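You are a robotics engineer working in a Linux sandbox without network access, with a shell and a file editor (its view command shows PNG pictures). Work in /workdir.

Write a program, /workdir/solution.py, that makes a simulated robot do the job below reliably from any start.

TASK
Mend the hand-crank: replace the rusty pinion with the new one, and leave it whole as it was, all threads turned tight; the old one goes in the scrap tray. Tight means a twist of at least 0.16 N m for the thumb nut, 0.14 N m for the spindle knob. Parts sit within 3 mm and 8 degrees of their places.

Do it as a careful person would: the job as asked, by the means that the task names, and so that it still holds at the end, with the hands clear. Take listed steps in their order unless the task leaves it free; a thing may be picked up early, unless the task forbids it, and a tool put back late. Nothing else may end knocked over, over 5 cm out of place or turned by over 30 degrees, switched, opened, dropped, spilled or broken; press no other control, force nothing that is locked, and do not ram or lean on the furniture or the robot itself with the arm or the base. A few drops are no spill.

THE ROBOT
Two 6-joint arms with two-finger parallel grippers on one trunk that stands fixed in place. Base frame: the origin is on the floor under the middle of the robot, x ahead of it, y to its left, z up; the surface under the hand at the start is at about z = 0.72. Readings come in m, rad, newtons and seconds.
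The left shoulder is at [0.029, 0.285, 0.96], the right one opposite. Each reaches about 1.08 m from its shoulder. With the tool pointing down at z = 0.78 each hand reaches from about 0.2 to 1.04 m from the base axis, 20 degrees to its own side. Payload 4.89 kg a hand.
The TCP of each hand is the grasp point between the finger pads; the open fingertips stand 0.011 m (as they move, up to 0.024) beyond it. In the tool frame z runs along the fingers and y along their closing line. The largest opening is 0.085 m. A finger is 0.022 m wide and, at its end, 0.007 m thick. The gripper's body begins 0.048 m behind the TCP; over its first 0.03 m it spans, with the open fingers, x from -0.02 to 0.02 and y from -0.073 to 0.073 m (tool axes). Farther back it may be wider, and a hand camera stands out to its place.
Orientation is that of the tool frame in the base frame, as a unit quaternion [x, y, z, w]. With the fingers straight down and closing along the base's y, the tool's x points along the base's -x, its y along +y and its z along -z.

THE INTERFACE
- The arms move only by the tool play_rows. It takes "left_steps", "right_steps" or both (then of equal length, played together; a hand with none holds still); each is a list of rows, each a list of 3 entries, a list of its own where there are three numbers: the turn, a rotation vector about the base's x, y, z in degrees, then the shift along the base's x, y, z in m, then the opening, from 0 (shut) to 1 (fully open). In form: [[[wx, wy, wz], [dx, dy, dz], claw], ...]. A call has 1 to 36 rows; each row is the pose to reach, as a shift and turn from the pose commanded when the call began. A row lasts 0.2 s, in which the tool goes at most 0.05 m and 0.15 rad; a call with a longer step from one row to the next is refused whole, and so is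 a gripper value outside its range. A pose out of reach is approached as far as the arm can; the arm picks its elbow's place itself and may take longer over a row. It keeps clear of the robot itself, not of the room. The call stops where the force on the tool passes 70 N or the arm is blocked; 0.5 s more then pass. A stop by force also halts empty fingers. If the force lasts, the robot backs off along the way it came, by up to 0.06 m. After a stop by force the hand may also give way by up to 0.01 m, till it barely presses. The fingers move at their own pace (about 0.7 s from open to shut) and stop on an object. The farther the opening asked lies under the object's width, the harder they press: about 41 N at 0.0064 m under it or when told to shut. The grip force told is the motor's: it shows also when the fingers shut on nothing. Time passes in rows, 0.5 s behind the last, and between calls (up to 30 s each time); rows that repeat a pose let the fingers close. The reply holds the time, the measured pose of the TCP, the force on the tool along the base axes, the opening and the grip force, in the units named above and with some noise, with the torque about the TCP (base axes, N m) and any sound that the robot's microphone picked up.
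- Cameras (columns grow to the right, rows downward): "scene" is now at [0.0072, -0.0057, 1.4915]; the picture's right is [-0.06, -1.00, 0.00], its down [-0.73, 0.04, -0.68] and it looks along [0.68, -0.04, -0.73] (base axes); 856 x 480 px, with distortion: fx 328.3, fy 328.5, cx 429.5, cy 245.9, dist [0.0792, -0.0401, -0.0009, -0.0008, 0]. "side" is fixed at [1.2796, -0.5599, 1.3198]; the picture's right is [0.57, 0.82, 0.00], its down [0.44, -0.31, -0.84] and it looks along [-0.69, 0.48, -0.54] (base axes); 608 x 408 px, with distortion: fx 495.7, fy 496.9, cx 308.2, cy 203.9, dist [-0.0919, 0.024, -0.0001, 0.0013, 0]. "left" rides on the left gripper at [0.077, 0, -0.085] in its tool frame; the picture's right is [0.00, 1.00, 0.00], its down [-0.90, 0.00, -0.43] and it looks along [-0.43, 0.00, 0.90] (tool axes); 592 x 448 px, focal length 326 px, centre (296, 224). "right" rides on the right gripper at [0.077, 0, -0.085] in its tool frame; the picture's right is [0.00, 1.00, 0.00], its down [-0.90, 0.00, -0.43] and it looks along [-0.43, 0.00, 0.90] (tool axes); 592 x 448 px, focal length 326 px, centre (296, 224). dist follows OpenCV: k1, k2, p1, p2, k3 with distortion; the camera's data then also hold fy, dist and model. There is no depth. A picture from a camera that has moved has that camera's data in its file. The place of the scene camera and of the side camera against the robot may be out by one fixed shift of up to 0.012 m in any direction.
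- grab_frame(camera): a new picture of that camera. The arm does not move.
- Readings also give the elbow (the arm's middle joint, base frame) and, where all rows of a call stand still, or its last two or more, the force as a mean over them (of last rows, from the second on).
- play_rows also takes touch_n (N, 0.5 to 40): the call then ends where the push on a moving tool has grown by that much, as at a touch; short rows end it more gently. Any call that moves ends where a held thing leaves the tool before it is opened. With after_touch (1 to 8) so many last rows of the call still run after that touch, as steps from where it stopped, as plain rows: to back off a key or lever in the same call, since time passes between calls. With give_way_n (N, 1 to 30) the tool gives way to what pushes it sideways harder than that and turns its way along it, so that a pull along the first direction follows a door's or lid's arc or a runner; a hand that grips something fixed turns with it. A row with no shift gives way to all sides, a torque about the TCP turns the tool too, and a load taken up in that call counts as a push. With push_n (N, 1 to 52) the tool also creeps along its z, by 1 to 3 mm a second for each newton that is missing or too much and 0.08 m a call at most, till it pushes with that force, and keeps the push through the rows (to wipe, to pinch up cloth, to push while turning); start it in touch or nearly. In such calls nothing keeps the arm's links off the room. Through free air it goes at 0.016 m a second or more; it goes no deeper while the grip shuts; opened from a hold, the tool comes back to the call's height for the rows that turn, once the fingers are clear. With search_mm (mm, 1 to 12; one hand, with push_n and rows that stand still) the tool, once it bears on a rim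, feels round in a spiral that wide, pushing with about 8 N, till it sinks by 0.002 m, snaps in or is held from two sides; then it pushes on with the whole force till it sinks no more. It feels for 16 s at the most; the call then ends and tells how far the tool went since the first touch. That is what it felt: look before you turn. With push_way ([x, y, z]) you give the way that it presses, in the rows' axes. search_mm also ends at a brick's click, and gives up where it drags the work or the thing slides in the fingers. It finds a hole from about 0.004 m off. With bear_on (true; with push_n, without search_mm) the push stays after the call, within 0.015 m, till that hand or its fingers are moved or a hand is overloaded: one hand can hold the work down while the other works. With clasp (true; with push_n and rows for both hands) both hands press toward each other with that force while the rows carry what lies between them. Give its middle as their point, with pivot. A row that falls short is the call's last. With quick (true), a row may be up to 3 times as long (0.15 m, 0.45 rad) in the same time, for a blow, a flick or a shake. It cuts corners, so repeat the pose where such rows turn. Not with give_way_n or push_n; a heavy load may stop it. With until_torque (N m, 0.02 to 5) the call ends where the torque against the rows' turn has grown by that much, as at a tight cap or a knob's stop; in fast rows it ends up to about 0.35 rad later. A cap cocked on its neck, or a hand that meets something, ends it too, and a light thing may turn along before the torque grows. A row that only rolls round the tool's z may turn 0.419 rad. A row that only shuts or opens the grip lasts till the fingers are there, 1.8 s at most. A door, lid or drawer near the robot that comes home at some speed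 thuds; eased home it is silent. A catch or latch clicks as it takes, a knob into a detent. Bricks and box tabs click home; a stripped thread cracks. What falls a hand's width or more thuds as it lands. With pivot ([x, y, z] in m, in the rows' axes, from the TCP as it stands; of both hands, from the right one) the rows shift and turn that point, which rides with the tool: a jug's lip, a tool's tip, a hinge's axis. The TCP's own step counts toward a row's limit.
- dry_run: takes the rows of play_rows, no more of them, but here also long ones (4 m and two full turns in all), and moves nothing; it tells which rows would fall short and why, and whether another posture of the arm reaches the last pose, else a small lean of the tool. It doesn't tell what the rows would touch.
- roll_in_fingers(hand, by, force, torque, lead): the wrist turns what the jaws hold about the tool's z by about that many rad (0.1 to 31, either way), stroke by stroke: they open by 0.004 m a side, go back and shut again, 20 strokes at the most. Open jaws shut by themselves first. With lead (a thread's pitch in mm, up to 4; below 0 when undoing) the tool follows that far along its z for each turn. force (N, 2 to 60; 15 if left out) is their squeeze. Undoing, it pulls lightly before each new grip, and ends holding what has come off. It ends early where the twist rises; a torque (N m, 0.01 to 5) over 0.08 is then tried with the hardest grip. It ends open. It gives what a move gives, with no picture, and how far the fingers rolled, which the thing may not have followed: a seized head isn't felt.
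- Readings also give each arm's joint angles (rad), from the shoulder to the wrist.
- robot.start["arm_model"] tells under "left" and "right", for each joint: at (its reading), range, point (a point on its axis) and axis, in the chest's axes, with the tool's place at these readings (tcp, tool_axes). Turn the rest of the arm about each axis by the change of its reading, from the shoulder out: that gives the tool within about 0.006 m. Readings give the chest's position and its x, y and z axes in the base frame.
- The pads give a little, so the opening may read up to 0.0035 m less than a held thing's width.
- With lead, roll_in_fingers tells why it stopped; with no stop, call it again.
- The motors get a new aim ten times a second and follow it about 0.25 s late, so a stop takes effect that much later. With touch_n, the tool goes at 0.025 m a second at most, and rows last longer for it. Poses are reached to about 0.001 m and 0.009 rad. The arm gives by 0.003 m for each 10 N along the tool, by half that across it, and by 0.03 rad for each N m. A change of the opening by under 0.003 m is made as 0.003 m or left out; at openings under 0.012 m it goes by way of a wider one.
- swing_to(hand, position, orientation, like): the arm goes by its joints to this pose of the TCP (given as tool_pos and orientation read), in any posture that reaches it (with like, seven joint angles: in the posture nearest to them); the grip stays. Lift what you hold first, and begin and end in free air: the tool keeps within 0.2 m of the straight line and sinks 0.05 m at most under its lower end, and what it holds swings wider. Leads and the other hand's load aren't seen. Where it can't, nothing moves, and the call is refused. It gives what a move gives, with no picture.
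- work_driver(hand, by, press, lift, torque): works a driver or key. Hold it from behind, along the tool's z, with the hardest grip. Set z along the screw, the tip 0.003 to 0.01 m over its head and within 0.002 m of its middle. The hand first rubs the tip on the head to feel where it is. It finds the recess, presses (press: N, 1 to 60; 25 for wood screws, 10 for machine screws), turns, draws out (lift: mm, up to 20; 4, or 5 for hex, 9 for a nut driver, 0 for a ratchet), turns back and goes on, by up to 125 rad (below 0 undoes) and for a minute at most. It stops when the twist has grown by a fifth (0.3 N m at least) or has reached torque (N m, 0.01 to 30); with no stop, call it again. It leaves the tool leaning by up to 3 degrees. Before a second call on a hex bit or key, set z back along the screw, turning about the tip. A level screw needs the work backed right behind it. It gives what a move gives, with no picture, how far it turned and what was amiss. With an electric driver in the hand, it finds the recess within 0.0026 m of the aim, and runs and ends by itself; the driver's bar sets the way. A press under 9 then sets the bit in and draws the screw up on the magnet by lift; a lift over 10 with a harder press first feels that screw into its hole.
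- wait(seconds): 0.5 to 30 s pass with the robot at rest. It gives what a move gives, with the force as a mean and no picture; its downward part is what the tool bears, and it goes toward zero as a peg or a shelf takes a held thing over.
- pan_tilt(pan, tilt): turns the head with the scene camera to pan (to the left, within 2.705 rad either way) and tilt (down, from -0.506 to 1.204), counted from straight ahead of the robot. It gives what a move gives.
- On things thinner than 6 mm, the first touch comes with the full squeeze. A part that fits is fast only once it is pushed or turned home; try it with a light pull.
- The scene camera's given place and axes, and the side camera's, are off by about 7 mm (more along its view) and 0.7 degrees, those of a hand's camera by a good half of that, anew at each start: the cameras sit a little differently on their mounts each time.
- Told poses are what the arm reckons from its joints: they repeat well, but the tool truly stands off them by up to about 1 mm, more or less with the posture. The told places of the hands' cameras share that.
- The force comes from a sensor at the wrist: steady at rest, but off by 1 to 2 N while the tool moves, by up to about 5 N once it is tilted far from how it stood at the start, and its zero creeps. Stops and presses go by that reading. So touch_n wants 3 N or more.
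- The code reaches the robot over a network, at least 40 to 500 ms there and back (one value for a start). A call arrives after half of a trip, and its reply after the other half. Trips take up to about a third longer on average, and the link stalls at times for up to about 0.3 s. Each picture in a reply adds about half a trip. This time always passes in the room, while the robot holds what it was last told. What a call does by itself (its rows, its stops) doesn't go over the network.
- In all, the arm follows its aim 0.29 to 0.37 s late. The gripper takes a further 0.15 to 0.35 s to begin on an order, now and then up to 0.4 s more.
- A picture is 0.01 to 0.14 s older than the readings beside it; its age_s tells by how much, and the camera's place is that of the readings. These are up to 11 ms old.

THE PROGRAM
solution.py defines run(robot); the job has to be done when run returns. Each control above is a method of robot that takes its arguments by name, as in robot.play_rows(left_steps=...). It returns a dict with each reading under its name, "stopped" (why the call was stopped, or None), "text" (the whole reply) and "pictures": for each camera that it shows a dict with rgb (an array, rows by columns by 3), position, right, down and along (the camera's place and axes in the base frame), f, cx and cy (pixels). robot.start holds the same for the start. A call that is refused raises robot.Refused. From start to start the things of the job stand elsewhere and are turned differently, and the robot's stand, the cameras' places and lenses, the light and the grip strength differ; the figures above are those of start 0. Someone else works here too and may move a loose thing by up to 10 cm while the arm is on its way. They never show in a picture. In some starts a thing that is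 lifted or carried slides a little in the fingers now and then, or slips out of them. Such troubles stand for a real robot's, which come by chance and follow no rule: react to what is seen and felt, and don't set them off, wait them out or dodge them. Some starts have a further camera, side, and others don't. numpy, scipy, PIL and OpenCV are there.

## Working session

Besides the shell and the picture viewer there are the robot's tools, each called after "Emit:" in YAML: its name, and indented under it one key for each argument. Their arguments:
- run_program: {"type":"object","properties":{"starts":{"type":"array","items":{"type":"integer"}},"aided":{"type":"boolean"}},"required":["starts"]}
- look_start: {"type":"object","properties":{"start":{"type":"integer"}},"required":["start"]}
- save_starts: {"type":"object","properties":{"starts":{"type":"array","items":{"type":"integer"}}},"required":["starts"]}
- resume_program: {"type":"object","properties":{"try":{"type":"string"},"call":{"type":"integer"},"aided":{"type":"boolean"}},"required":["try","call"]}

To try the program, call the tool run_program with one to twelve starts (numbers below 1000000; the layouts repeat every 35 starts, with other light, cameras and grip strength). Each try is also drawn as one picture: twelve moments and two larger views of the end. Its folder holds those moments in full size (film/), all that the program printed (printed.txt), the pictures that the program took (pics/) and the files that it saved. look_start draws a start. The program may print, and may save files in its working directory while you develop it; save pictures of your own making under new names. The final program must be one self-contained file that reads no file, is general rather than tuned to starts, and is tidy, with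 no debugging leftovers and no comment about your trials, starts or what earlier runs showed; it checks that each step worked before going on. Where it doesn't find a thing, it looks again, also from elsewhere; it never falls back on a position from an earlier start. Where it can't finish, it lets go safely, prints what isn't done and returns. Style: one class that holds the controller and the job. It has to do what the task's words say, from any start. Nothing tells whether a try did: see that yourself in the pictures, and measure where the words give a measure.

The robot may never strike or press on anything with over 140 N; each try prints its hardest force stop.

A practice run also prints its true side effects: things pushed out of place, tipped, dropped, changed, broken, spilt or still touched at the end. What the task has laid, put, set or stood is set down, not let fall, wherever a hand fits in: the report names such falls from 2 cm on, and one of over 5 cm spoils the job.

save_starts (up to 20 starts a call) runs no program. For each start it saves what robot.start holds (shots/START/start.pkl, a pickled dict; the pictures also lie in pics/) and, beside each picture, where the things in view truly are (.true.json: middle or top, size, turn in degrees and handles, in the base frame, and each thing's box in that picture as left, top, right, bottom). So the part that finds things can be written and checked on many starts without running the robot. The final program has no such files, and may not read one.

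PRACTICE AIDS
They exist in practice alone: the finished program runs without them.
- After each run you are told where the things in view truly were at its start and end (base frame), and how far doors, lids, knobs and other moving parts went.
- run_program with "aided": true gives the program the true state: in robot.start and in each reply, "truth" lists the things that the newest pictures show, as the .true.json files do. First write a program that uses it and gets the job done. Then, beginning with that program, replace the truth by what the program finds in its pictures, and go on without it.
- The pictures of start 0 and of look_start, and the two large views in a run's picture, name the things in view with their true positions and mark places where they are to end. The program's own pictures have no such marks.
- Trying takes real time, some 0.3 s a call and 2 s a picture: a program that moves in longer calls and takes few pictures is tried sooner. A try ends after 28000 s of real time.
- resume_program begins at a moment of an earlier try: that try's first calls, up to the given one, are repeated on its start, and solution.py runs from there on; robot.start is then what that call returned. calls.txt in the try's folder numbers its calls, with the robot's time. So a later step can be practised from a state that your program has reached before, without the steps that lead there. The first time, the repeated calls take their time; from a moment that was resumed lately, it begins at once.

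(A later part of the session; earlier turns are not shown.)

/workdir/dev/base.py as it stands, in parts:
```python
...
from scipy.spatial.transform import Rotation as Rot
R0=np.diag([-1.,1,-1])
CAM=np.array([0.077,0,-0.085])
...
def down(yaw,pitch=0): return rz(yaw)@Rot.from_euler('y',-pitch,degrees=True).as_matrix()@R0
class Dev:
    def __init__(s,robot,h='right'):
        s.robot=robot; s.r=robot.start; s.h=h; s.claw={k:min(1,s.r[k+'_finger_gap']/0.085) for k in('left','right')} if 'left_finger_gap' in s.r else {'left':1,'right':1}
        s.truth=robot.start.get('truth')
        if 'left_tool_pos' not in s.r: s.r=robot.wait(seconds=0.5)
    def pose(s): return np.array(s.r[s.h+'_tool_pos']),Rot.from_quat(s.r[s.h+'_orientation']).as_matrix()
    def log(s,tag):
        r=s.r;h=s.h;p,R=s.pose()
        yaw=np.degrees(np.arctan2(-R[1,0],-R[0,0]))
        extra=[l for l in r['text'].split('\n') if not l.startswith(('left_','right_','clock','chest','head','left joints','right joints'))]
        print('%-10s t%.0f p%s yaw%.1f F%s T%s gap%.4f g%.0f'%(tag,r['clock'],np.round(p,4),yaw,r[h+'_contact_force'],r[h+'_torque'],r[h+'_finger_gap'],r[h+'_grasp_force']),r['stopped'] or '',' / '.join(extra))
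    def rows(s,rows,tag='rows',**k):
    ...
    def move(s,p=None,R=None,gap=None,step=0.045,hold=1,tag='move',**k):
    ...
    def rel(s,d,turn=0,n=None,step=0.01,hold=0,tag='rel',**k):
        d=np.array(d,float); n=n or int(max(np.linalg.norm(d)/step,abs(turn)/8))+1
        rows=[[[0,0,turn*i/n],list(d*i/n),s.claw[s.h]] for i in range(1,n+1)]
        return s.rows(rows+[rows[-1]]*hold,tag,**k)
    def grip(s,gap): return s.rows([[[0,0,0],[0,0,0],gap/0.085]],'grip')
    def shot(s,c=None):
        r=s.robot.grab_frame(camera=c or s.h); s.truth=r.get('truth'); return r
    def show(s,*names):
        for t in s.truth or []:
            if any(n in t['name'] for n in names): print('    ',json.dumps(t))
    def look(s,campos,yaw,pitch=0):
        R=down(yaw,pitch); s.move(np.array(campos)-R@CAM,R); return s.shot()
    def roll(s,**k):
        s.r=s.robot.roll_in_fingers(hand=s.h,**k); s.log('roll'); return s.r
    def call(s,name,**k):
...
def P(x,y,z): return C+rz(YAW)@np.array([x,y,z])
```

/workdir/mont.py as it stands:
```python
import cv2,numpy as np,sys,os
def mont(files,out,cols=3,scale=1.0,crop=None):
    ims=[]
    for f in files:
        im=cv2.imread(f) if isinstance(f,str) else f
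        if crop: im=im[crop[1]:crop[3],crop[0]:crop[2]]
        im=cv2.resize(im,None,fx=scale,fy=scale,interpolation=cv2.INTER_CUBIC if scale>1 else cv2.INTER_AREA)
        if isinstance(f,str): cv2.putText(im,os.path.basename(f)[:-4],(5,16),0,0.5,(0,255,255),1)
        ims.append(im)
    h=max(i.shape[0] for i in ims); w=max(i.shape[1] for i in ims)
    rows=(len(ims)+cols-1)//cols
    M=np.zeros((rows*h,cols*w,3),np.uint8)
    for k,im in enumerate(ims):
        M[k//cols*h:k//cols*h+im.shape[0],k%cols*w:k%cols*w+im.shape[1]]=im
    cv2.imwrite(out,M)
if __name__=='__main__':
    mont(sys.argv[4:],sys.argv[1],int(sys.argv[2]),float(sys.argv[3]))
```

View /workdir/m0.png

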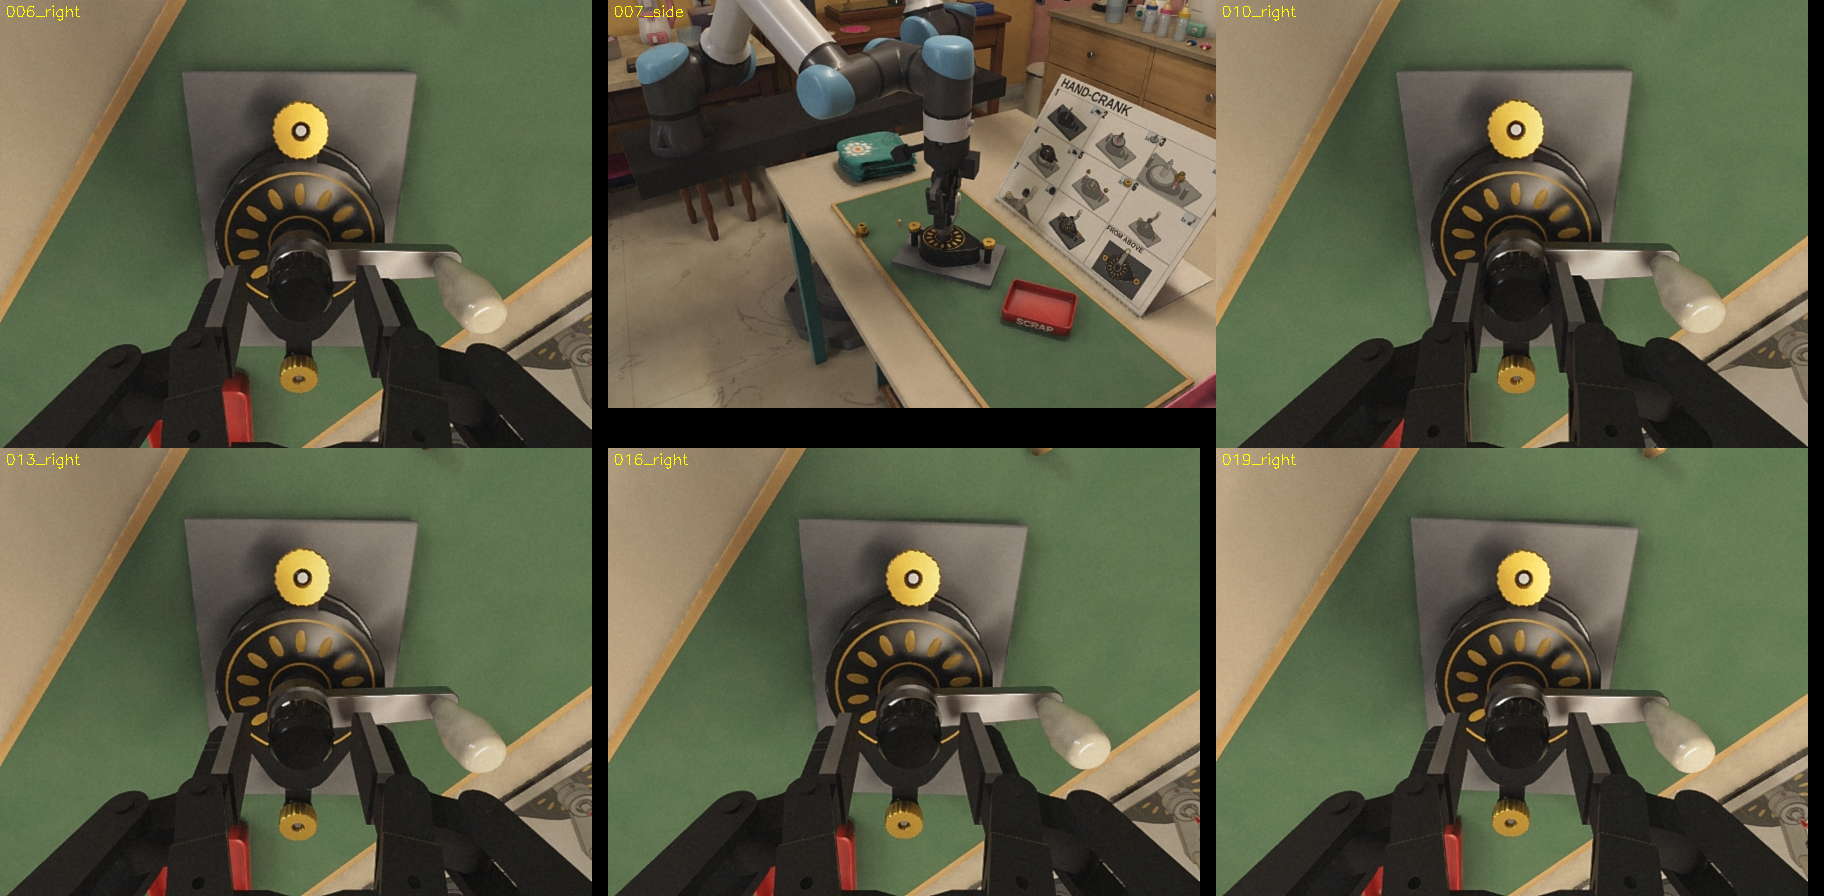

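```bash
cd /workdir; python3 - <<'E'
s=open('dev/base.py').read()
s=s.replace("R0=np.diag","_f=open('log.txt','w')\ndef print(*a): _f.write(' '.join(str(x) for x in a)+'\\n'); _f.flush()\nR0=np.diag",1)
s=s.replace("print('    ',json.dumps(t))","print('    ',t['name'],t.get('centre'),'yaw',t.get('yaw'),'tilt',t.get('tilt'),t.get('foot_top_z'),t.get('size') if 'pinion' in t['name'] else '')")
open('dev/base.py','w').write(s)
E
cat > dev/e2.py <<'E'
def run(robot):
    d=Dev(robot,'right')
    for i in range(3):
        d.roll(by=-19,lead=-1.25,force=20)
        d.shot(); d.show('knob','arm')
        if d.r['right_grasp_force']>5: break
    d.rel([0,0,0.01],step=0.003); d.shot();d.show('knob','arm')
    d.rel([0,0,0.04]); d.shot()
    p,R=d.pose()
    d.move([0.56,-0.04,0.88],down(0)); d.shot()
    d.move([0.56,-0.04,0.765],down(0))
    d.rel([0,0,-0.025],step=0.002,touch_n=4); d.shot(); d.show('knob')
    d.grip(0.05); d.rel([0,0,0.15],step=0.04)
    d.look(P(-0.013-0.03,0,0.93),YAW,-10)
    d.look(P(-0.013,-0.12,0.88),YAW+90,30)
    d.look(P(-0.013-0.12,0.03,0.87),YAW,30); d.show('arm','knob')
E
cat dev/base.py dev/e2.py > solution.py; tail -3 runs/004_start0/calls.txt
```

```text
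13 127.6 s roll_in_fingers
14 127.8 s grab_frame
15 128.0 s grab_frame
```

Emit:
resume_program:
  try: "004_start0"
  call: 15
  aided: true

```text
start 0: the program ran to its end; ended at 257 s after 21 calls; force stops 0; side effects: hc knob is still touched; picture: runs/005_start0/film.png
truly, at the start (base frame, m): crank back plate middle [0.71, -0.102, 0.769], turned 34.0 degrees; large gear middle [0.699, -0.109, 0.772], turned 34.0 degrees; new pinion middle [0.551, -0.199, 0.738], turned 106.0 degrees; gear cover middle [0.71, -0.102, 0.758], turned 34.0 degrees; crank arm middle [0.682, -0.084, 0.807], turned 34.0 degrees; thumb nut middle [0.651, -0.141, 0.778], turned 34.0 degrees; thumb nut middle [0.769, -0.062, 0.778], turned 34.0 degrees; spindle knob middle [0.699, -0.109, 0.809], turned 34.0 degrees; scrap tray top [0.906, -0.069, 0.731], turned 33.0 degrees; crank leaflet middle [0.814, 0.183, 0.853], turned -7.0 degrees; green felt board middle [0.773, -0.094, 0.73], turned -6.0 degrees; scrap tray middle [0.906, -0.069, 0.738], turned 33.0 degrees; teal pile middle [0.31, -0.023, 0.77], turned -6.0 degrees
truly, at the end (base frame, m): crank back plate middle [0.698, -0.097, 0.769], turned 28.0 degrees; large gear middle [0.686, -0.103, 0.772], turned 28.0 degrees; new pinion middle [0.551, -0.199, 0.738], turned 106.0 degrees; gear cover middle [0.698, -0.097, 0.758], turned 28.0 degrees; crank arm middle [0.671, -0.075, 0.805], turned 28.0 degrees; thumb nut middle [0.635, -0.13, 0.778], turned 28.0 degrees; thumb nut middle [0.76, -0.063, 0.778], turned 28.0 degrees; spindle knob middle [0.686, -0.103, 0.817], turned 100.0 degrees; scrap tray top [0.906, -0.069, 0.731], turned 33.0 degrees; green felt board middle [0.773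, -0.094, 0.73], turned -6.0 degrees; scrap tray middle [0.906, -0.069, 0.738], turned 33.0 degrees; crank leaflet middle [0.814, 0.183, 0.853], turned -7.0 degrees; teal pile middle [0.31, -0.023, 0.77], turned -6.0 degrees; folded baby t-shirt middle [0.312, -0.016, 0.75], turned -5.0 degrees; folded baby t-shirt middle [0.31, -0.02, 0.73], turned -7.0 degrees
```

```bash
cd /workdir; cat runs/005_start0/log.txt | cut -c1-330; cat runs/005_start0/printed.txt | tail -5; P=runs/005_start0/pics; ls $P | grep png | tr '\n' ' '; python3 mont.py m0.png 3 0.9 $(ls $P/*.png | tail -n 3)
```

```text
roll       t197 p[ 0.6991 -0.1094  0.8345] yaw166.4 F[0.3, 0.6, -0.7] T[-0.1, 0.04, 0.01] gap0.0421 g0  fingers rolled: -14.835 / strokes: 6
     crank arm [0.682, -0.083, 0.805] yaw 34.0 tilt 6 [0.778, 0.832] 
     spindle knob [0.699, -0.109, 0.816] yaw 166.0 tilt 0 [0.809, 0.824] 
roll       t229 p[ 0.699  -0.1089  0.8415] yaw166.3 F[0.1, 0.5, -0.9] T[-0.1, 0.01, 0.0] gap0.0281 g41 it has come off its thread and is still held fingers rolled: -6.283 / strokes: 3 / stopped: it has come off its thread and is still held
     crank arm [0.682, -0.083, 0.805] yaw 34.0 tilt 6 [0.778, 0.832] 
     spindle knob [0.699, -0.109, 0.822] yaw 165.0 tilt 1 [0.814, 0.83] 
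rel        t231 p[ 0.6991 -0.1089  0.8512] yaw166.3 F[0.0, 0.0, -1.4] T[0.0, -0.02, 0.0] gap0.0421 g0  
     crank arm [0.682, -0.083, 0.805] yaw 34.0 tilt 6 [0.778, 0.832] 
     spindle knob [0.699, -0.109, 0.817] yaw 165.0 tilt 0 [0.809, 0.824] 
rel        t233 p[ 0.6987 -0.1089  0.891 ] yaw166.3 F[0.1, 0.4, -0.7] T[-0.08, 0.01, 0.01] gap0.0421 g0  
move       t239 p[ 0.5601 -0.0405  0.8805] yaw0.2 F[0.6, 0.4, -0.7] T[-0.07, 0.08, 0.01] gap0.0421 g0  
move       t240 p[ 0.5603 -0.0395  0.7649] yaw-0.2 F[0.1, 0.0, -0.3] T[-0.01, 0.01, 0.01] gap0.0421 g0  
rel        t243 p[ 0.5598 -0.0391  0.7491] yaw-0.2 F[-0.3, 0.6, 0.4] T[-0.13, -0.04, 0.03] gap0.0421 g0 stopped in row 10 (right hand): the force on the tool changed by as much as was asked; the commanded pose now lies on the row's line, as far along as the tool got stopped in row 10 (right hand): the force on the tool changed b
     spindle knob [0.699, -0.109, 0.817] yaw 165.0 tilt 0 [0.809, 0.824] 
grip       t245 p[ 0.5598 -0.0392  0.7491] yaw-0.2 F[-0.3, 0.5, -0.1] T[-0.09, -0.05, 0.03] gap0.0499 g0  
rel        t247 p[ 0.56   -0.0395  0.8996] yaw-0.3 F[0.2, 0.1, -1.2] T[-0.04, 0.02, 0.0] gap0.0499 g0  
move       t249 p[ 0.7252 -0.0913  0.8324] yaw34.3 F[-0.1, -0.1, -1.3] T[-0.01, -0.01, 0.01] gap0.0499 g0  
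move       t253 p[ 0.7056 -0.1182  0.8448] yaw123.8 F[0.4, -0.8, -0.6] T[0.14, 0.04, -0.01] gap0.0499 g0  
move       t256 p[ 0.6766 -0.0934  0.8383] yaw34.0 F[9.2, -9.2, 5.6] T[-0.4, -0.08, 0.02] gap0.0515 g7  
     crank arm [0.671, -0.075, 0.805] yaw 28.0 tilt 6 [0.778, 0.832] 
     spindle knob [0.686, -0.103, 0.817] yaw 100.0 tilt 0 [0.809, 0.824] 
021_side.png 024_right.png 027_right.png 029_right.png 031_right.png 033_right.png 037_right.png 041_right.png 043_right.png 046_right.png 
```

View /workdir/m0.png

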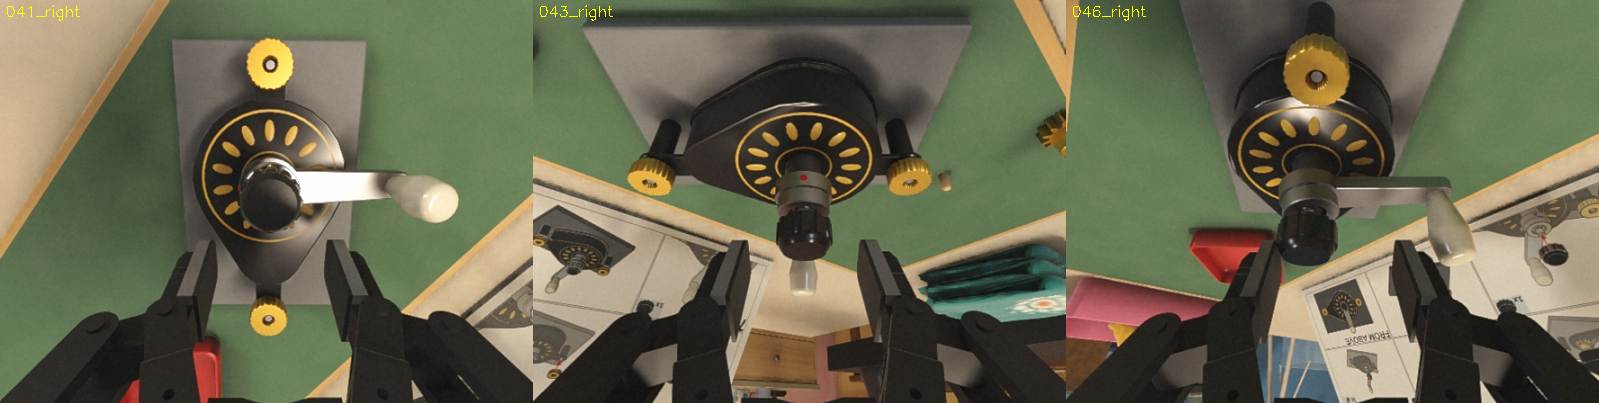

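```bash
cd /workdir; cat runs/005_start0/calls.txt | sed -n 14,22p; python3 - <<'E'
s=open('dev/base.py').read()
s=s.replace("r['stopped'] or '',' / '.join(extra))","' / '.join(e[:110] for e in extra))")
s=s.replace("s.log('roll'); return s.r","s.log('roll'); s.claw[s.h]=0 if s.r[s.h+'_grasp_force']>5 else s.r[s.h+'_finger_gap']/0.085; return s.r")
s=s.replace("        if 'left_tool_pos' not in s.r: s.r=robot.wait(seconds=0.5)","        if 'left_tool_pos' not in s.r: s.r=robot.wait(seconds=0.5)\n        s.claw={k:0 if s.r[k+'_grasp_force']>5 else min(1,s.r[k+'_finger_gap']/0.085) for k in('left','right')}")
open('dev/base.py','w').write(s)
E
cat > dev/e3.py <<'E'
def run(robot):
    d=Dev(robot,'right')
    d.rel([0,0,0.01],step=0.003); d.shot();d.show('knob','arm')
    d.rel([0,0,0.04]); 
    d.move([0.56,-0.04,0.88],down(0))
    d.move([0.56,-0.04,0.765],down(0))
    d.rel([0,0,-0.025],step=0.002,touch_n=4); d.shot(); d.show('knob')
    d.grip(0.05); d.rel([0,0,0.15],step=0.04)
    d.move(P(0,0,0.93),down(YAW),gap=0.085)
    d.look(P(-0.013,0,0.95),YAW,-10)
    d.look(P(-0.013,-0.12,0.90),YAW+90,30)
    d.look(P(-0.013-0.12,0.02,0.90),YAW,30); d.show('arm','knob')
    d.move(P(-0.013,0,0.90),down(YAW),gap=0.045)
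    d.move(P(-0.013,0,0.81),down(YAW),step=0.02); d.shot()
    d.grip(0.0); d.shot(); d.show('arm')
    d.rel([0,0,0.01],step=0.002); d.shot();d.show('arm','gear')
    d.rel([0,0,0.04],step=0.005); d.shot();d.show('arm','gear')
    d.move([0.50,-0.13,0.89],down(0)); d.shot();d.show('arm')
E
cat dev/base.py dev/e3.py > solution.py
```

```text
14 127.8 s grab_frame
15 128.0 s grab_frame
16 196.8 s roll_in_fingers
17 197.0 s grab_frame
18 229.0 s roll_in_fingers
19 229.2 s grab_frame
20 230.9 s play_rows
21 231.2 s grab_frame
22 233.1 s play_rows
```

```bash
cd /workdir; sed -i 's/d.move(P(-0.013,0,0.90),down(YAW),gap=0.045)/d.move(P(-0.013,0,0.90),down(YAW+90),gap=0.045)/; s/d.move(P(-0.013,0,0.81),down(YAW),step=0.02)/d.move(P(-0.013,0,0.81),down(YAW+90),step=0.02)/; s/d.move(\[0.50,-0.13,0.89\],down(0))/d.move([0.50,-0.13,0.89],down(90))/' dev/e3.py; cat dev/base.py dev/e3.py > solution.py
```

```text
(no output)
```

Emit:
resume_program:
  try: "005_start0"
  call: 18
  aided: true

```text
start 0: the program ran to its end; ended at 273 s after 27 calls; force stops 0; side effects: hc arm is still touched; picture: runs/006_start0/film.png
truly, at the start (base frame, m): crank back plate middle [0.71, -0.102, 0.769], turned 34.0 degrees; large gear middle [0.699, -0.109, 0.772], turned 34.0 degrees; new pinion middle [0.551, -0.199, 0.738], turned 106.0 degrees; gear cover middle [0.71, -0.102, 0.758], turned 34.0 degrees; crank arm middle [0.682, -0.084, 0.807], turned 34.0 degrees; thumb nut middle [0.651, -0.141, 0.778], turned 34.0 degrees; thumb nut middle [0.769, -0.062, 0.778], turned 34.0 degrees; spindle knob middle [0.699, -0.109, 0.809], turned 34.0 degrees; scrap tray top [0.906, -0.069, 0.731], turned 33.0 degrees; crank leaflet middle [0.814,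 0.183, 0.853], turned -7.0 degrees; green felt board middle [0.773, -0.094, 0.73], turned -6.0 degrees; scrap tray middle [0.906, -0.069, 0.738], turned 33.0 degrees; teal pile middle [0.31, -0.023, 0.77], turned -6.0 degrees
truly, at the end (base frame, m): crank back plate middle [0.71, -0.102, 0.769], turned 34.0 degrees; large gear middle [0.699, -0.109, 0.772], turned 34.0 degrees; new pinion middle [0.551, -0.199, 0.738], turned 106.0 degrees; gear cover middle [0.71, -0.102, 0.758], turned 34.0 degrees; crank arm middle [0.499, -0.098, 0.882], turned 1.0 degrees; thumb nut middle [0.651, -0.141, 0.778], turned 34.0 degrees; thumb nut middle [0.769, -0.062, 0.778], turned 34.0 degrees; spindle knob middle [0.56, -0.039, 0.734], turned -1.0 degrees; scrap tray top [0.906, -0.069, 0.731], turned 33.0 degrees; teal pile middle [0.31, -0.023, 0.77], turned -6.0 degrees; folded baby t-shirt middle [0.312, -0.016, 0.75], turned -5.0 degrees; folded baby t-shirt middle [0.31, -0.02, 0.73], turned -7.0 degrees; green felt board middle [0.773, -0.094, 0.73], turned -6.0 degrees; scrap tray middle [0.906, -0.069, 0.738], turned 33.0 degrees; crank leaflet middle [0.814, 0.183, 0.853], turned -7.0 degrees
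```

```bash
cd /workdir; cat > last.sh <<'E'
#!/bin/bash
# usage: last.sh nimages cols scale
R=$(ls -d runs/*/ | sort | tail -1); echo $R
cut -c1-260 $R/log.txt; tail -5 $R/printed.txt
python3 mont.py m0.png ${2:-3} ${3:-1.0} $(ls $R/pics/*.png | tail -n ${1:-6})
E
chmod +x last.sh; ./last.sh 9 3 1.0
```

```text
runs/006_start0/
rel        t231 p[ 0.699  -0.1092  0.8514] yaw166.3 F[0.1, 0.1, -1.0] T[-0.02, 0.02, 0.0] gap0.0281 g41 
     crank arm [0.682, -0.083, 0.805] yaw 34.0 tilt 6 [0.778, 0.832] 
     spindle knob [0.699, -0.109, 0.832] yaw 165.0 tilt 1 [0.825, 0.84] 
rel        t233 p[ 0.6987 -0.1091  0.8912] yaw166.3 F[0.2, 0.7, -1.2] T[-0.11, 0.02, 0.0] gap0.0281 g41 
move       t238 p[ 0.5602 -0.0398  0.8797] yaw0.2 F[0.9, 0.1, -0.4] T[-0.02, 0.11, 0.02] gap0.0281 g41 
move       t240 p[ 0.5598 -0.0399  0.765 ] yaw-0.2 F[0.0, 0.1, -0.5] T[-0.01, -0.02, 0.03] gap0.0281 g41 
rel        t242 p[ 0.56   -0.0397  0.7537] yaw-0.2 F[0.1, 0.4, 0.2] T[-0.04, -0.01, 0.02] gap0.0281 g41 stopped in row 8 (right hand): the force on the tool changed by as much as was asked; the commanded pose now l
     spindle knob [0.56, -0.04, 0.735] yaw -1.0 tilt 1 [0.727, 0.742] 
grip       t244 p[ 0.56   -0.0397  0.7537] yaw-0.2 F[0.2, 0.3, -0.1] T[-0.05, 0.02, 0.02] gap0.0499 g0 
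rel        t246 p[ 0.5596 -0.04    0.9038] yaw-0.2 F[0.0, 0.6, -0.9] T[-0.11, -0.02, 0.0] gap0.0499 g0 
move       t248 p[ 0.7107 -0.1022  0.9304] yaw33.9 F[-0.1, 0.4, -0.8] T[-0.08, 0.0, 0.02] gap0.0846 g0 
move       t249 p[ 0.7497 -0.074   0.8519] yaw34.2 F[-0.3, -0.1, -1.2] T[-0.02, -0.05, 0.04] gap0.0846 g0 
move       t253 p[ 0.7052 -0.1178  0.8652] yaw124.0 F[0.3, -0.9, -0.1] T[0.13, 0.04, -0.02] gap0.0846 g0 
move       t257 p[ 0.679  -0.0979  0.8652] yaw33.7 F[0.5, 0.5, 0.9] T[-0.1, 0.09, 0.0] gap0.0846 g0 
     crank arm [0.682, -0.083, 0.805] yaw 34.0 tilt 6 [0.778, 0.832] 
     spindle knob [0.56, -0.04, 0.734] yaw -1.0 tilt 0 [0.727, 0.742] 
move       t260 p[ 0.6992 -0.1095  0.9003] yaw124.3 F[0.0, 0.7, -1.1] T[-0.1, 0.0, 0.03] gap0.0449 g0 
move       t262 p[ 0.6992 -0.1083  0.81  ] yaw123.8 F[-0.3, 0.5, 0.1] T[-0.07, -0.06, 0.02] gap0.0449 g0 
grip       t265 p[ 0.699  -0.1085  0.8099] yaw123.8 F[-1.0, -0.5, -0.1] T[-0.08, -0.04, 0.03] gap0.0304 g42 
     crank arm [0.682, -0.083, 0.805] yaw 34.0 tilt 6 [0.779, 0.832] 
rel        t267 p[ 0.6991 -0.1082  0.8191] yaw123.8 F[0.0, 0.4, -2.1] T[-0.07, 0.05, -0.01] gap0.0304 g41 
     large gear [0.699, -0.109, 0.772] yaw 34.0 tilt 0 [0.743, 0.801] 
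     gear cover [0.71, -0.102, 0.758] yaw 34.0 tilt 0 [0.743, 0.772] 
     crank arm [0.682, -0.083, 0.815] yaw 34.0 tilt 6 [0.788, 0.842] 
rel        t270 p[ 0.6995 -0.1083  0.8596] yaw123.8 F[-0.2, 0.3, -1.8] T[-0.07, -0.06, 0.0] gap0.0304 g41 
     large gear [0.699, -0.109, 0.772] yaw 34.0 tilt 0 [0.743, 0.801] 
     gear cover [0.71, -0.102, 0.758] yaw 34.0 tilt 0 [0.743, 0.772] 
     crank arm [0.682, -0.083, 0.855] yaw 34.0 tilt 6 [0.829, 0.882] 
move       t273 p[ 0.4999 -0.1298  0.8902] yaw89.9 F[0.4, 0.5, -1.5] T[-0.12, 0.04, 0.02] gap0.0304 g41 
     crank arm [0.499, -0.098, 0.883] yaw 1.0 tilt 11 [0.852, 0.913] 
```

View /workdir/m0.png

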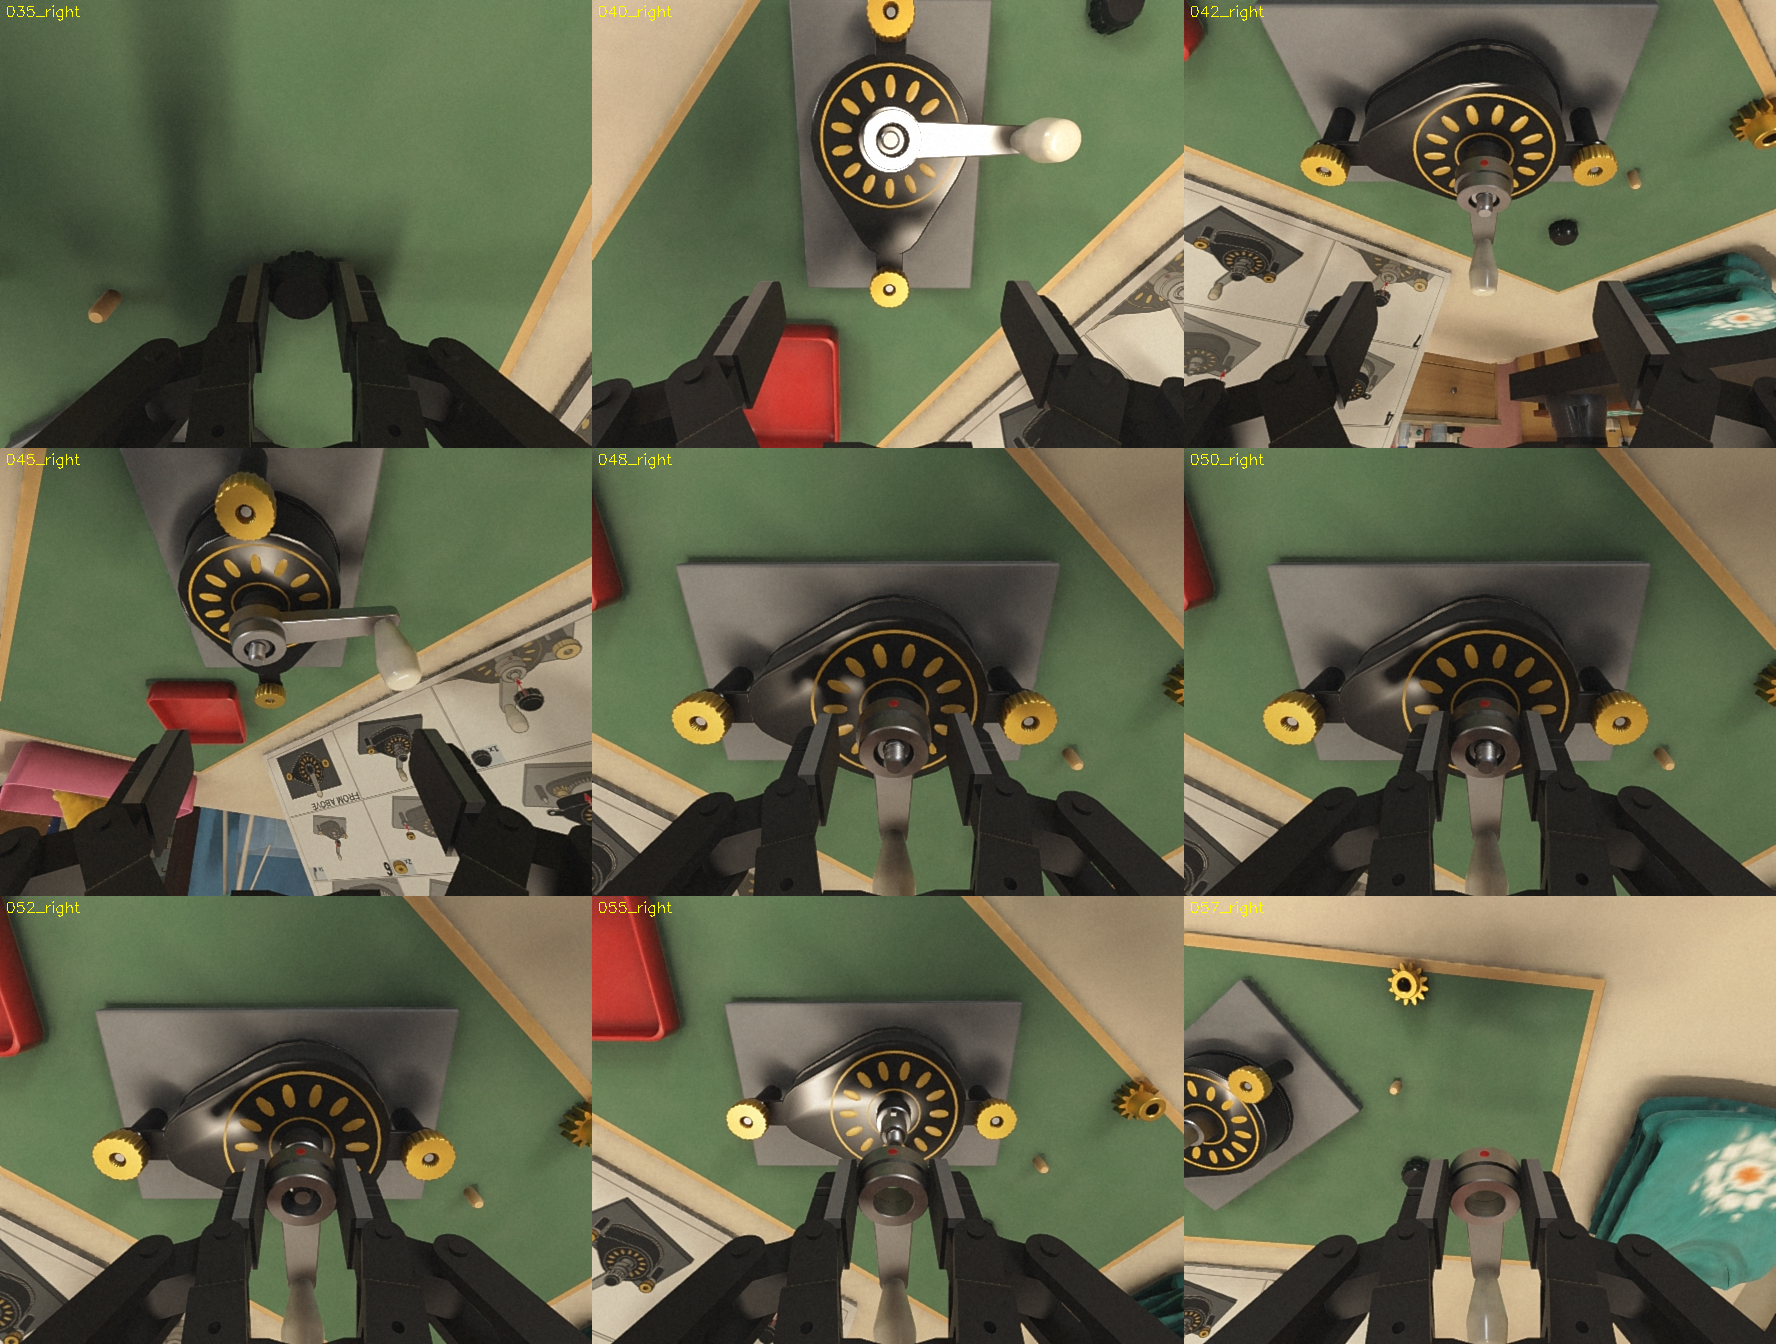

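```bash
cd /workdir; python3 - <<'E'
import cv2
from mont import mont
P='runs/006_start0/pics/'
def c(f,x0,y0,w,h,s): return cv2.resize(cv2.imread(P+f)[y0:y0+h,x0:x0+w],None,fx=s,fy=s,interpolation=cv2.INTER_CUBIC)
mont([c('040_right.png',250,80,260,130,3),c('045_right.png',190,120,260,130,3),c('055_right.png',235,180,130,160,3),c('057_right.png',235,230,130,160,3)],'m0.png',2)
E
```

```text
(no output)
```

View /workdir/m0.png

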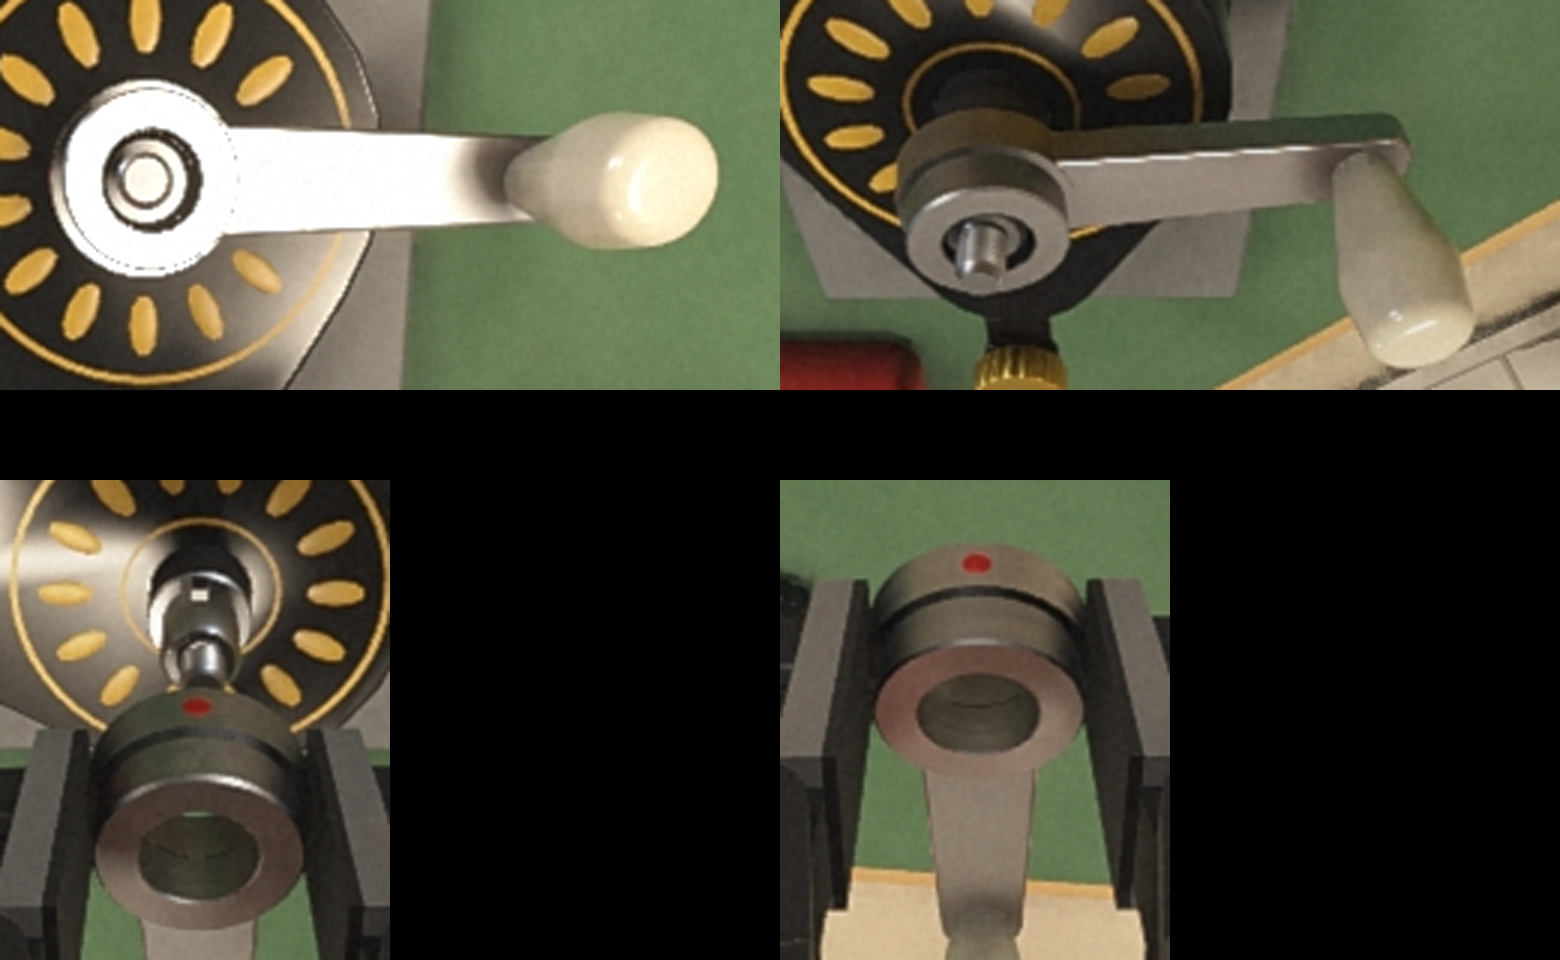

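```bash
cd /workdir; sed -n 28,46p runs/006_start0/calls.txt | tr '\n' ';'
```

```text
28 247.5 s play_rows;29 249.1 s play_rows;30 249.3 s grab_frame;31 253.0 s play_rows;32 253.2 s grab_frame;33 256.7 s play_rows;34 256.9 s grab_frame;35 260.4 s play_rows;36 262.4 s play_rows;37 262.6 s grab_frame;38 265.0 s play_rows;39 265.2 s grab_frame;40 267.3 s play_rows;41 267.6 s grab_frame;42 270.3 s play_rows;43 270.6 s grab_frame;44 272.7 s play_rows;45 272.9 s grab_frame;
```

```bash
cd /workdir; cat > dev/e4.py <<'E'
def run(robot):
    d=Dev(robot,'right')
    d.move(P(-0.013,0.030,0.90),down(YAW+90,-6),gap=0.035)
    d.move(P(-0.013,0.033,0.80),down(YAW+90,-6),step=0.02); d.shot()
    d.grip(0.0); d.shot(); d.show('arm')
    d.rel([0,0,0.015],step=0.002); d.shot();d.show('arm')
    d.rel([0,0,0.05],step=0.01); 
    d.move([0.49,-0.08,0.87],down(90)); d.shot();d.show('arm')
    d.move([0.49,-0.08,0.765],down(90))
    d.rel([0,0,-0.025],step=0.002,touch_n=4); d.shot(); d.show('arm')
    d.grip(0.035); d.rel([0,0,0.10],step=0.04); d.shot(); d.show('arm')
    d.move(P(0,0,0.93),down(YAW+90),gap=0.085)
    d.look(P(-0.013,-0.09,0.91),YAW+90,10)
    for x,dst in((-0.071,[0.60,-0.01]),(0.071,[0.64,0.01])):
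        d.move(P(x,0,0.90),down(YAW),gap=0.04)
        d.move(P(x,0,0.797),down(YAW),step=0.02); d.move(P(x,0,0.797),down(YAW)); d.shot()
        for i in range(4):
            d.roll(by=-25,lead=-1.0,force=20,torque=0.5)
            d.shot(); d.show('nut','plate')
            if d.r['right_grasp_force']>5: break
        d.rel([0,0,0.06]); d.shot()
        d.move(dst+[0.87],down(0))
        d.move(dst+[0.765],down(0))
        d.rel([0,0,-0.025],step=0.002,touch_n=4); d.shot(); d.show('nut')
        d.grip(0.04); d.rel([0,0,0.13],step=0.04)
    d.move(P(0,0,0.93),down(YAW),gap=0.085)
    d.look(P(-0.0,0,0.95),YAW,-25)
    d.look(P(-0.0,-0.09,0.91),YAW+90,10)
E
cat dev/base.py dev/e4.py > solution.py
```

```text
(no output)
```

Emit:
resume_program:
  try: "006_start0"
  call: 33
  aided: true

```text
start 0: the program ran to its end; ended at 710 s after 60 calls; force stops 0; side effects: none; picture: runs/007_start0/film.png
truly, at the start (base frame, m): crank back plate middle [0.71, -0.102, 0.769], turned 34.0 degrees; large gear middle [0.699, -0.109, 0.772], turned 34.0 degrees; new pinion middle [0.551, -0.199, 0.738], turned 106.0 degrees; gear cover middle [0.71, -0.102, 0.758], turned 34.0 degrees; crank arm middle [0.682, -0.084, 0.807], turned 34.0 degrees; thumb nut middle [0.651, -0.141, 0.778], turned 34.0 degrees; thumb nut middle [0.769, -0.062, 0.778], turned 34.0 degrees; spindle knob middle [0.699, -0.109, 0.809], turned 34.0 degrees; scrap tray top [0.906, -0.069, 0.731], turned 33.0 degrees; crank leaflet middle [0.814, 0.183, 0.853], turned -7.0 degrees; green felt board middle [0.773, -0.094, 0.73], turned -6.0 degrees; scrap tray middle [0.906, -0.069, 0.738], turned 33.0 degrees; teal pile middle [0.31, -0.023, 0.77], turned -6.0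 degrees
truly, at the end (base frame, m): crank back plate middle [0.71, -0.102, 0.769], turned 34.0 degrees; large gear middle [0.699, -0.109, 0.772], turned 34.0 degrees; new pinion middle [0.551, -0.199, 0.738], turned 106.0 degrees; gear cover middle [0.71, -0.102, 0.758], turned 34.0 degrees; crank arm middle [0.489, -0.084, 0.749], turned 2.0 degrees; thumb nut middle [0.599, -0.009, 0.733], turned 1.0 degrees; thumb nut middle [0.64, 0.01, 0.733], turned -1.0 degrees; spindle knob middle [0.56, -0.04, 0.734], turned -1.0 degrees; scrap tray top [0.906, -0.069, 0.731], turned 33.0 degrees; green felt board middle [0.773, -0.094, 0.73], turned -6.0 degrees; scrap tray middle [0.906, -0.069, 0.738], turned 33.0 degrees; crank leaflet middle [0.814, 0.183, 0.853], turned -7.0 degrees; teal pile middle [0.31, -0.023, 0.77], turned -6.0 degrees; folded baby t-shirt middle [0.312, -0.016, 0.75], turned -5.0 degrees; folded baby t-shirt middle [0.31, -0.02, 0.73], turned -7.0 degrees
```

```bash
cd /workdir; ./last.sh 30 5 0.65 | grep -v '^move' | cut -c1-200
```

```text
runs/007_start0/
grip       t264 p[ 0.681  -0.0812  0.7996] yaw124.0 F[-1.1, -0.1, 0.0] T[-0.13, 0.07, -0.04] gap0.0172 g41 
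     crank arm [0.682, -0.083, 0.805] yaw 33.0 tilt 6 [0.779, 0.832] 
rel        t267 p[ 0.6809 -0.0813  0.8151] yaw124.1 F[0.3, 0.6, -2.2] T[-0.12, 0.01, -0.02] gap0.0172 g41 
     crank arm [0.682, -0.083, 0.821] yaw 34.0 tilt 6 [0.794, 0.848] 
rel        t270 p[ 0.6809 -0.0802  0.8653] yaw124.1 F[0.1, 0.3, -2.1] T[-0.08, -0.03, 0.0] gap0.0172 g41 
     crank arm [0.49, -0.083, 0.875] yaw 0.0 tilt 1 [0.852, 0.897] 
rel        t276 p[ 0.4902 -0.0804  0.7511] yaw89.8 F[-0.3, 0.5, 0.3] T[-0.07, -0.03, 0.02] gap0.0172 g40 stopped in row 10 (right hand): the force on the tool changed by as much as was asked; the comm
     crank arm [0.49, -0.083, 0.757] yaw -1.0 tilt 0 [0.735, 0.779] 
grip       t278 p[ 0.4902 -0.0804  0.7511] yaw89.8 F[0.1, 0.3, -0.4] T[-0.06, 0.0, 0.02] gap0.0347 g0 
rel        t280 p[ 0.4902 -0.0805  0.851 ] yaw89.8 F[0.4, 0.6, -1.2] T[-0.09, 0.04, 0.0] gap0.0347 g0 
     crank arm [0.489, -0.084, 0.749] yaw 2.0 tilt 0 [0.727, 0.771] 
roll       t357 p[ 0.6509 -0.1415  0.7998] yaw163.6 F[-0.1, 0.4, -1.0] T[-0.07, -0.04, 0.0] gap0.0355 g0 fingers rolled: -14.835 / strokes: 6
     crank back plate [0.71, -0.102, 0.769] yaw 34.0 tilt 0 [0.727, 0.811] 
     thumb nut [0.651, -0.141, 0.78] yaw 164.0 tilt 0 [0.774, 0.786] 
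     thumb nut [0.769, -0.062, 0.778] yaw 34.0 tilt 0 [0.772, 0.784] 
roll       t432 p[ 0.651  -0.1415  0.8025] yaw163.3 F[0.2, -0.1, -1.0] T[0.01, 0.02, 0.02] gap0.0355 g0 fingers rolled: -15.708 / strokes: 6
     crank back plate [0.71, -0.102, 0.769] yaw 34.0 tilt 0 [0.727, 0.811] 
     thumb nut [0.651, -0.141, 0.783] yaw -16.0 tilt 0 [0.777, 0.789] 
     thumb nut [0.769, -0.062, 0.778] yaw 34.0 tilt 0 [0.772, 0.784] 
roll       t478 p[ 0.6517 -0.1417  0.8097] yaw162.9 F[0.4, 0.8, -1.5] T[-0.14, 0.05, 0.02] gap0.0242 g41 fingers rolled: -9.425 / strokes: 4 / stopped: it has come off its thread and is still held
     crank back plate [0.71, -0.102, 0.769] yaw 34.0 tilt 0 [0.727, 0.811] 
     thumb nut [0.651, -0.142, 0.789] yaw 163.0 tilt 1 [0.783, 0.795] 
     thumb nut [0.769, -0.062, 0.778] yaw 34.0 tilt 0 [0.772, 0.784] 
rel        t480 p[ 0.6513 -0.1418  0.8695] yaw162.9 F[0.3, 0.6, -1.5] T[-0.11, 0.04, 0.0] gap0.0242 g41 
rel        t490 p[ 0.5992 -0.0096  0.7534] yaw0.2 F[0.6, 0.3, 0.0] T[-0.04, 0.05, 0.03] gap0.0242 g41 stopped in row 8 (right hand): the force on the tool changed by as much as was asked; the commande
     thumb nut [0.599, -0.009, 0.733] yaw 1.0 tilt 0 [0.727, 0.739] 
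     thumb nut [0.769, -0.062, 0.778] yaw 34.0 tilt 0 [0.772, 0.784] 
grip       t492 p[ 0.5992 -0.0096  0.7534] yaw0.2 F[0.5, 0.3, -0.5] T[-0.04, 0.07, 0.04] gap0.0398 g0 
rel        t493 p[ 0.5994 -0.0098  0.8837] yaw0.2 F[0.3, 0.7, -1.3] T[-0.12, 0.04, 0.01] gap0.0398 g0 
roll       t566 p[ 0.7691 -0.0623  0.7993] yaw164.1 F[0.5, 0.2, -0.8] T[-0.05, 0.07, 0.02] gap0.0355 g0 fingers rolled: -14.835 / strokes: 6
     crank back plate [0.71, -0.102, 0.769] yaw 34.0 tilt 0 [0.727, 0.811] 
     thumb nut [0.599, -0.009, 0.733] yaw 1.0 tilt 0 [0.727, 0.739] 
     thumb nut [0.769, -0.062, 0.78] yaw 164.0 tilt 0 [0.774, 0.786] 
roll       t641 p[ 0.7693 -0.0624  0.803 ] yaw164.3 F[0.5, -0.2, -0.5] T[0.02, 0.06, 0.0] gap0.0355 g0 fingers rolled: -15.708 / strokes: 6
     crank back plate [0.71, -0.102, 0.769] yaw 34.0 tilt 0 [0.727, 0.811] 
     thumb nut [0.599, -0.009, 0.733] yaw 1.0 tilt 0 [0.727, 0.739] 
     thumb nut [0.769, -0.062, 0.783] yaw -16.0 tilt 0 [0.777, 0.789] 
roll       t687 p[ 0.769  -0.0624  0.8094] yaw164.4 F[0.5, 0.3, -1.4] T[-0.05, 0.05, 0.0] gap0.0242 g41 fingers rolled: -9.425 / strokes: 4 / stopped: it has come off its thread and is still held
     crank back plate [0.71, -0.102, 0.769] yaw 34.0 tilt 0 [0.727, 0.811] 
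     thumb nut [0.599, -0.009, 0.733] yaw 1.0 tilt 0 [0.727, 0.739] 
     thumb nut [0.769, -0.062, 0.789] yaw 164.0 tilt 2 [0.783, 0.796] 
rel        t689 p[ 0.769  -0.0625  0.8691] yaw164.4 F[0.3, 0.4, -1.5] T[-0.08, 0.03, -0.01] gap0.0242 g41 
rel        t699 p[0.6397 0.0098 0.7531] yaw-0.1 F[0.6, 0.2, -0.4] T[-0.01, 0.06, 0.03] gap0.0242 g41 stopped in row 9 (right hand): the force on the tool changed by as much as was asked; the commanded
     thumb nut [0.599, -0.009, 0.733] yaw 1.0 tilt 0 [0.727, 0.739] 
     thumb nut [0.64, 0.01, 0.733] yaw 0.0 tilt 1 [0.727, 0.739] 
grip       t700 p[0.6397 0.0098 0.7531] yaw-0.1 F[0.3, 0.2, -0.4] T[-0.04, 0.05, 0.03] gap0.0398 g0 
rel        t702 p[0.6393 0.0092 0.883 ] yaw-0.1 F[0.3, 0.2, -1.3] T[-0.04, 0.03, 0.01] gap0.0398 g0 
```

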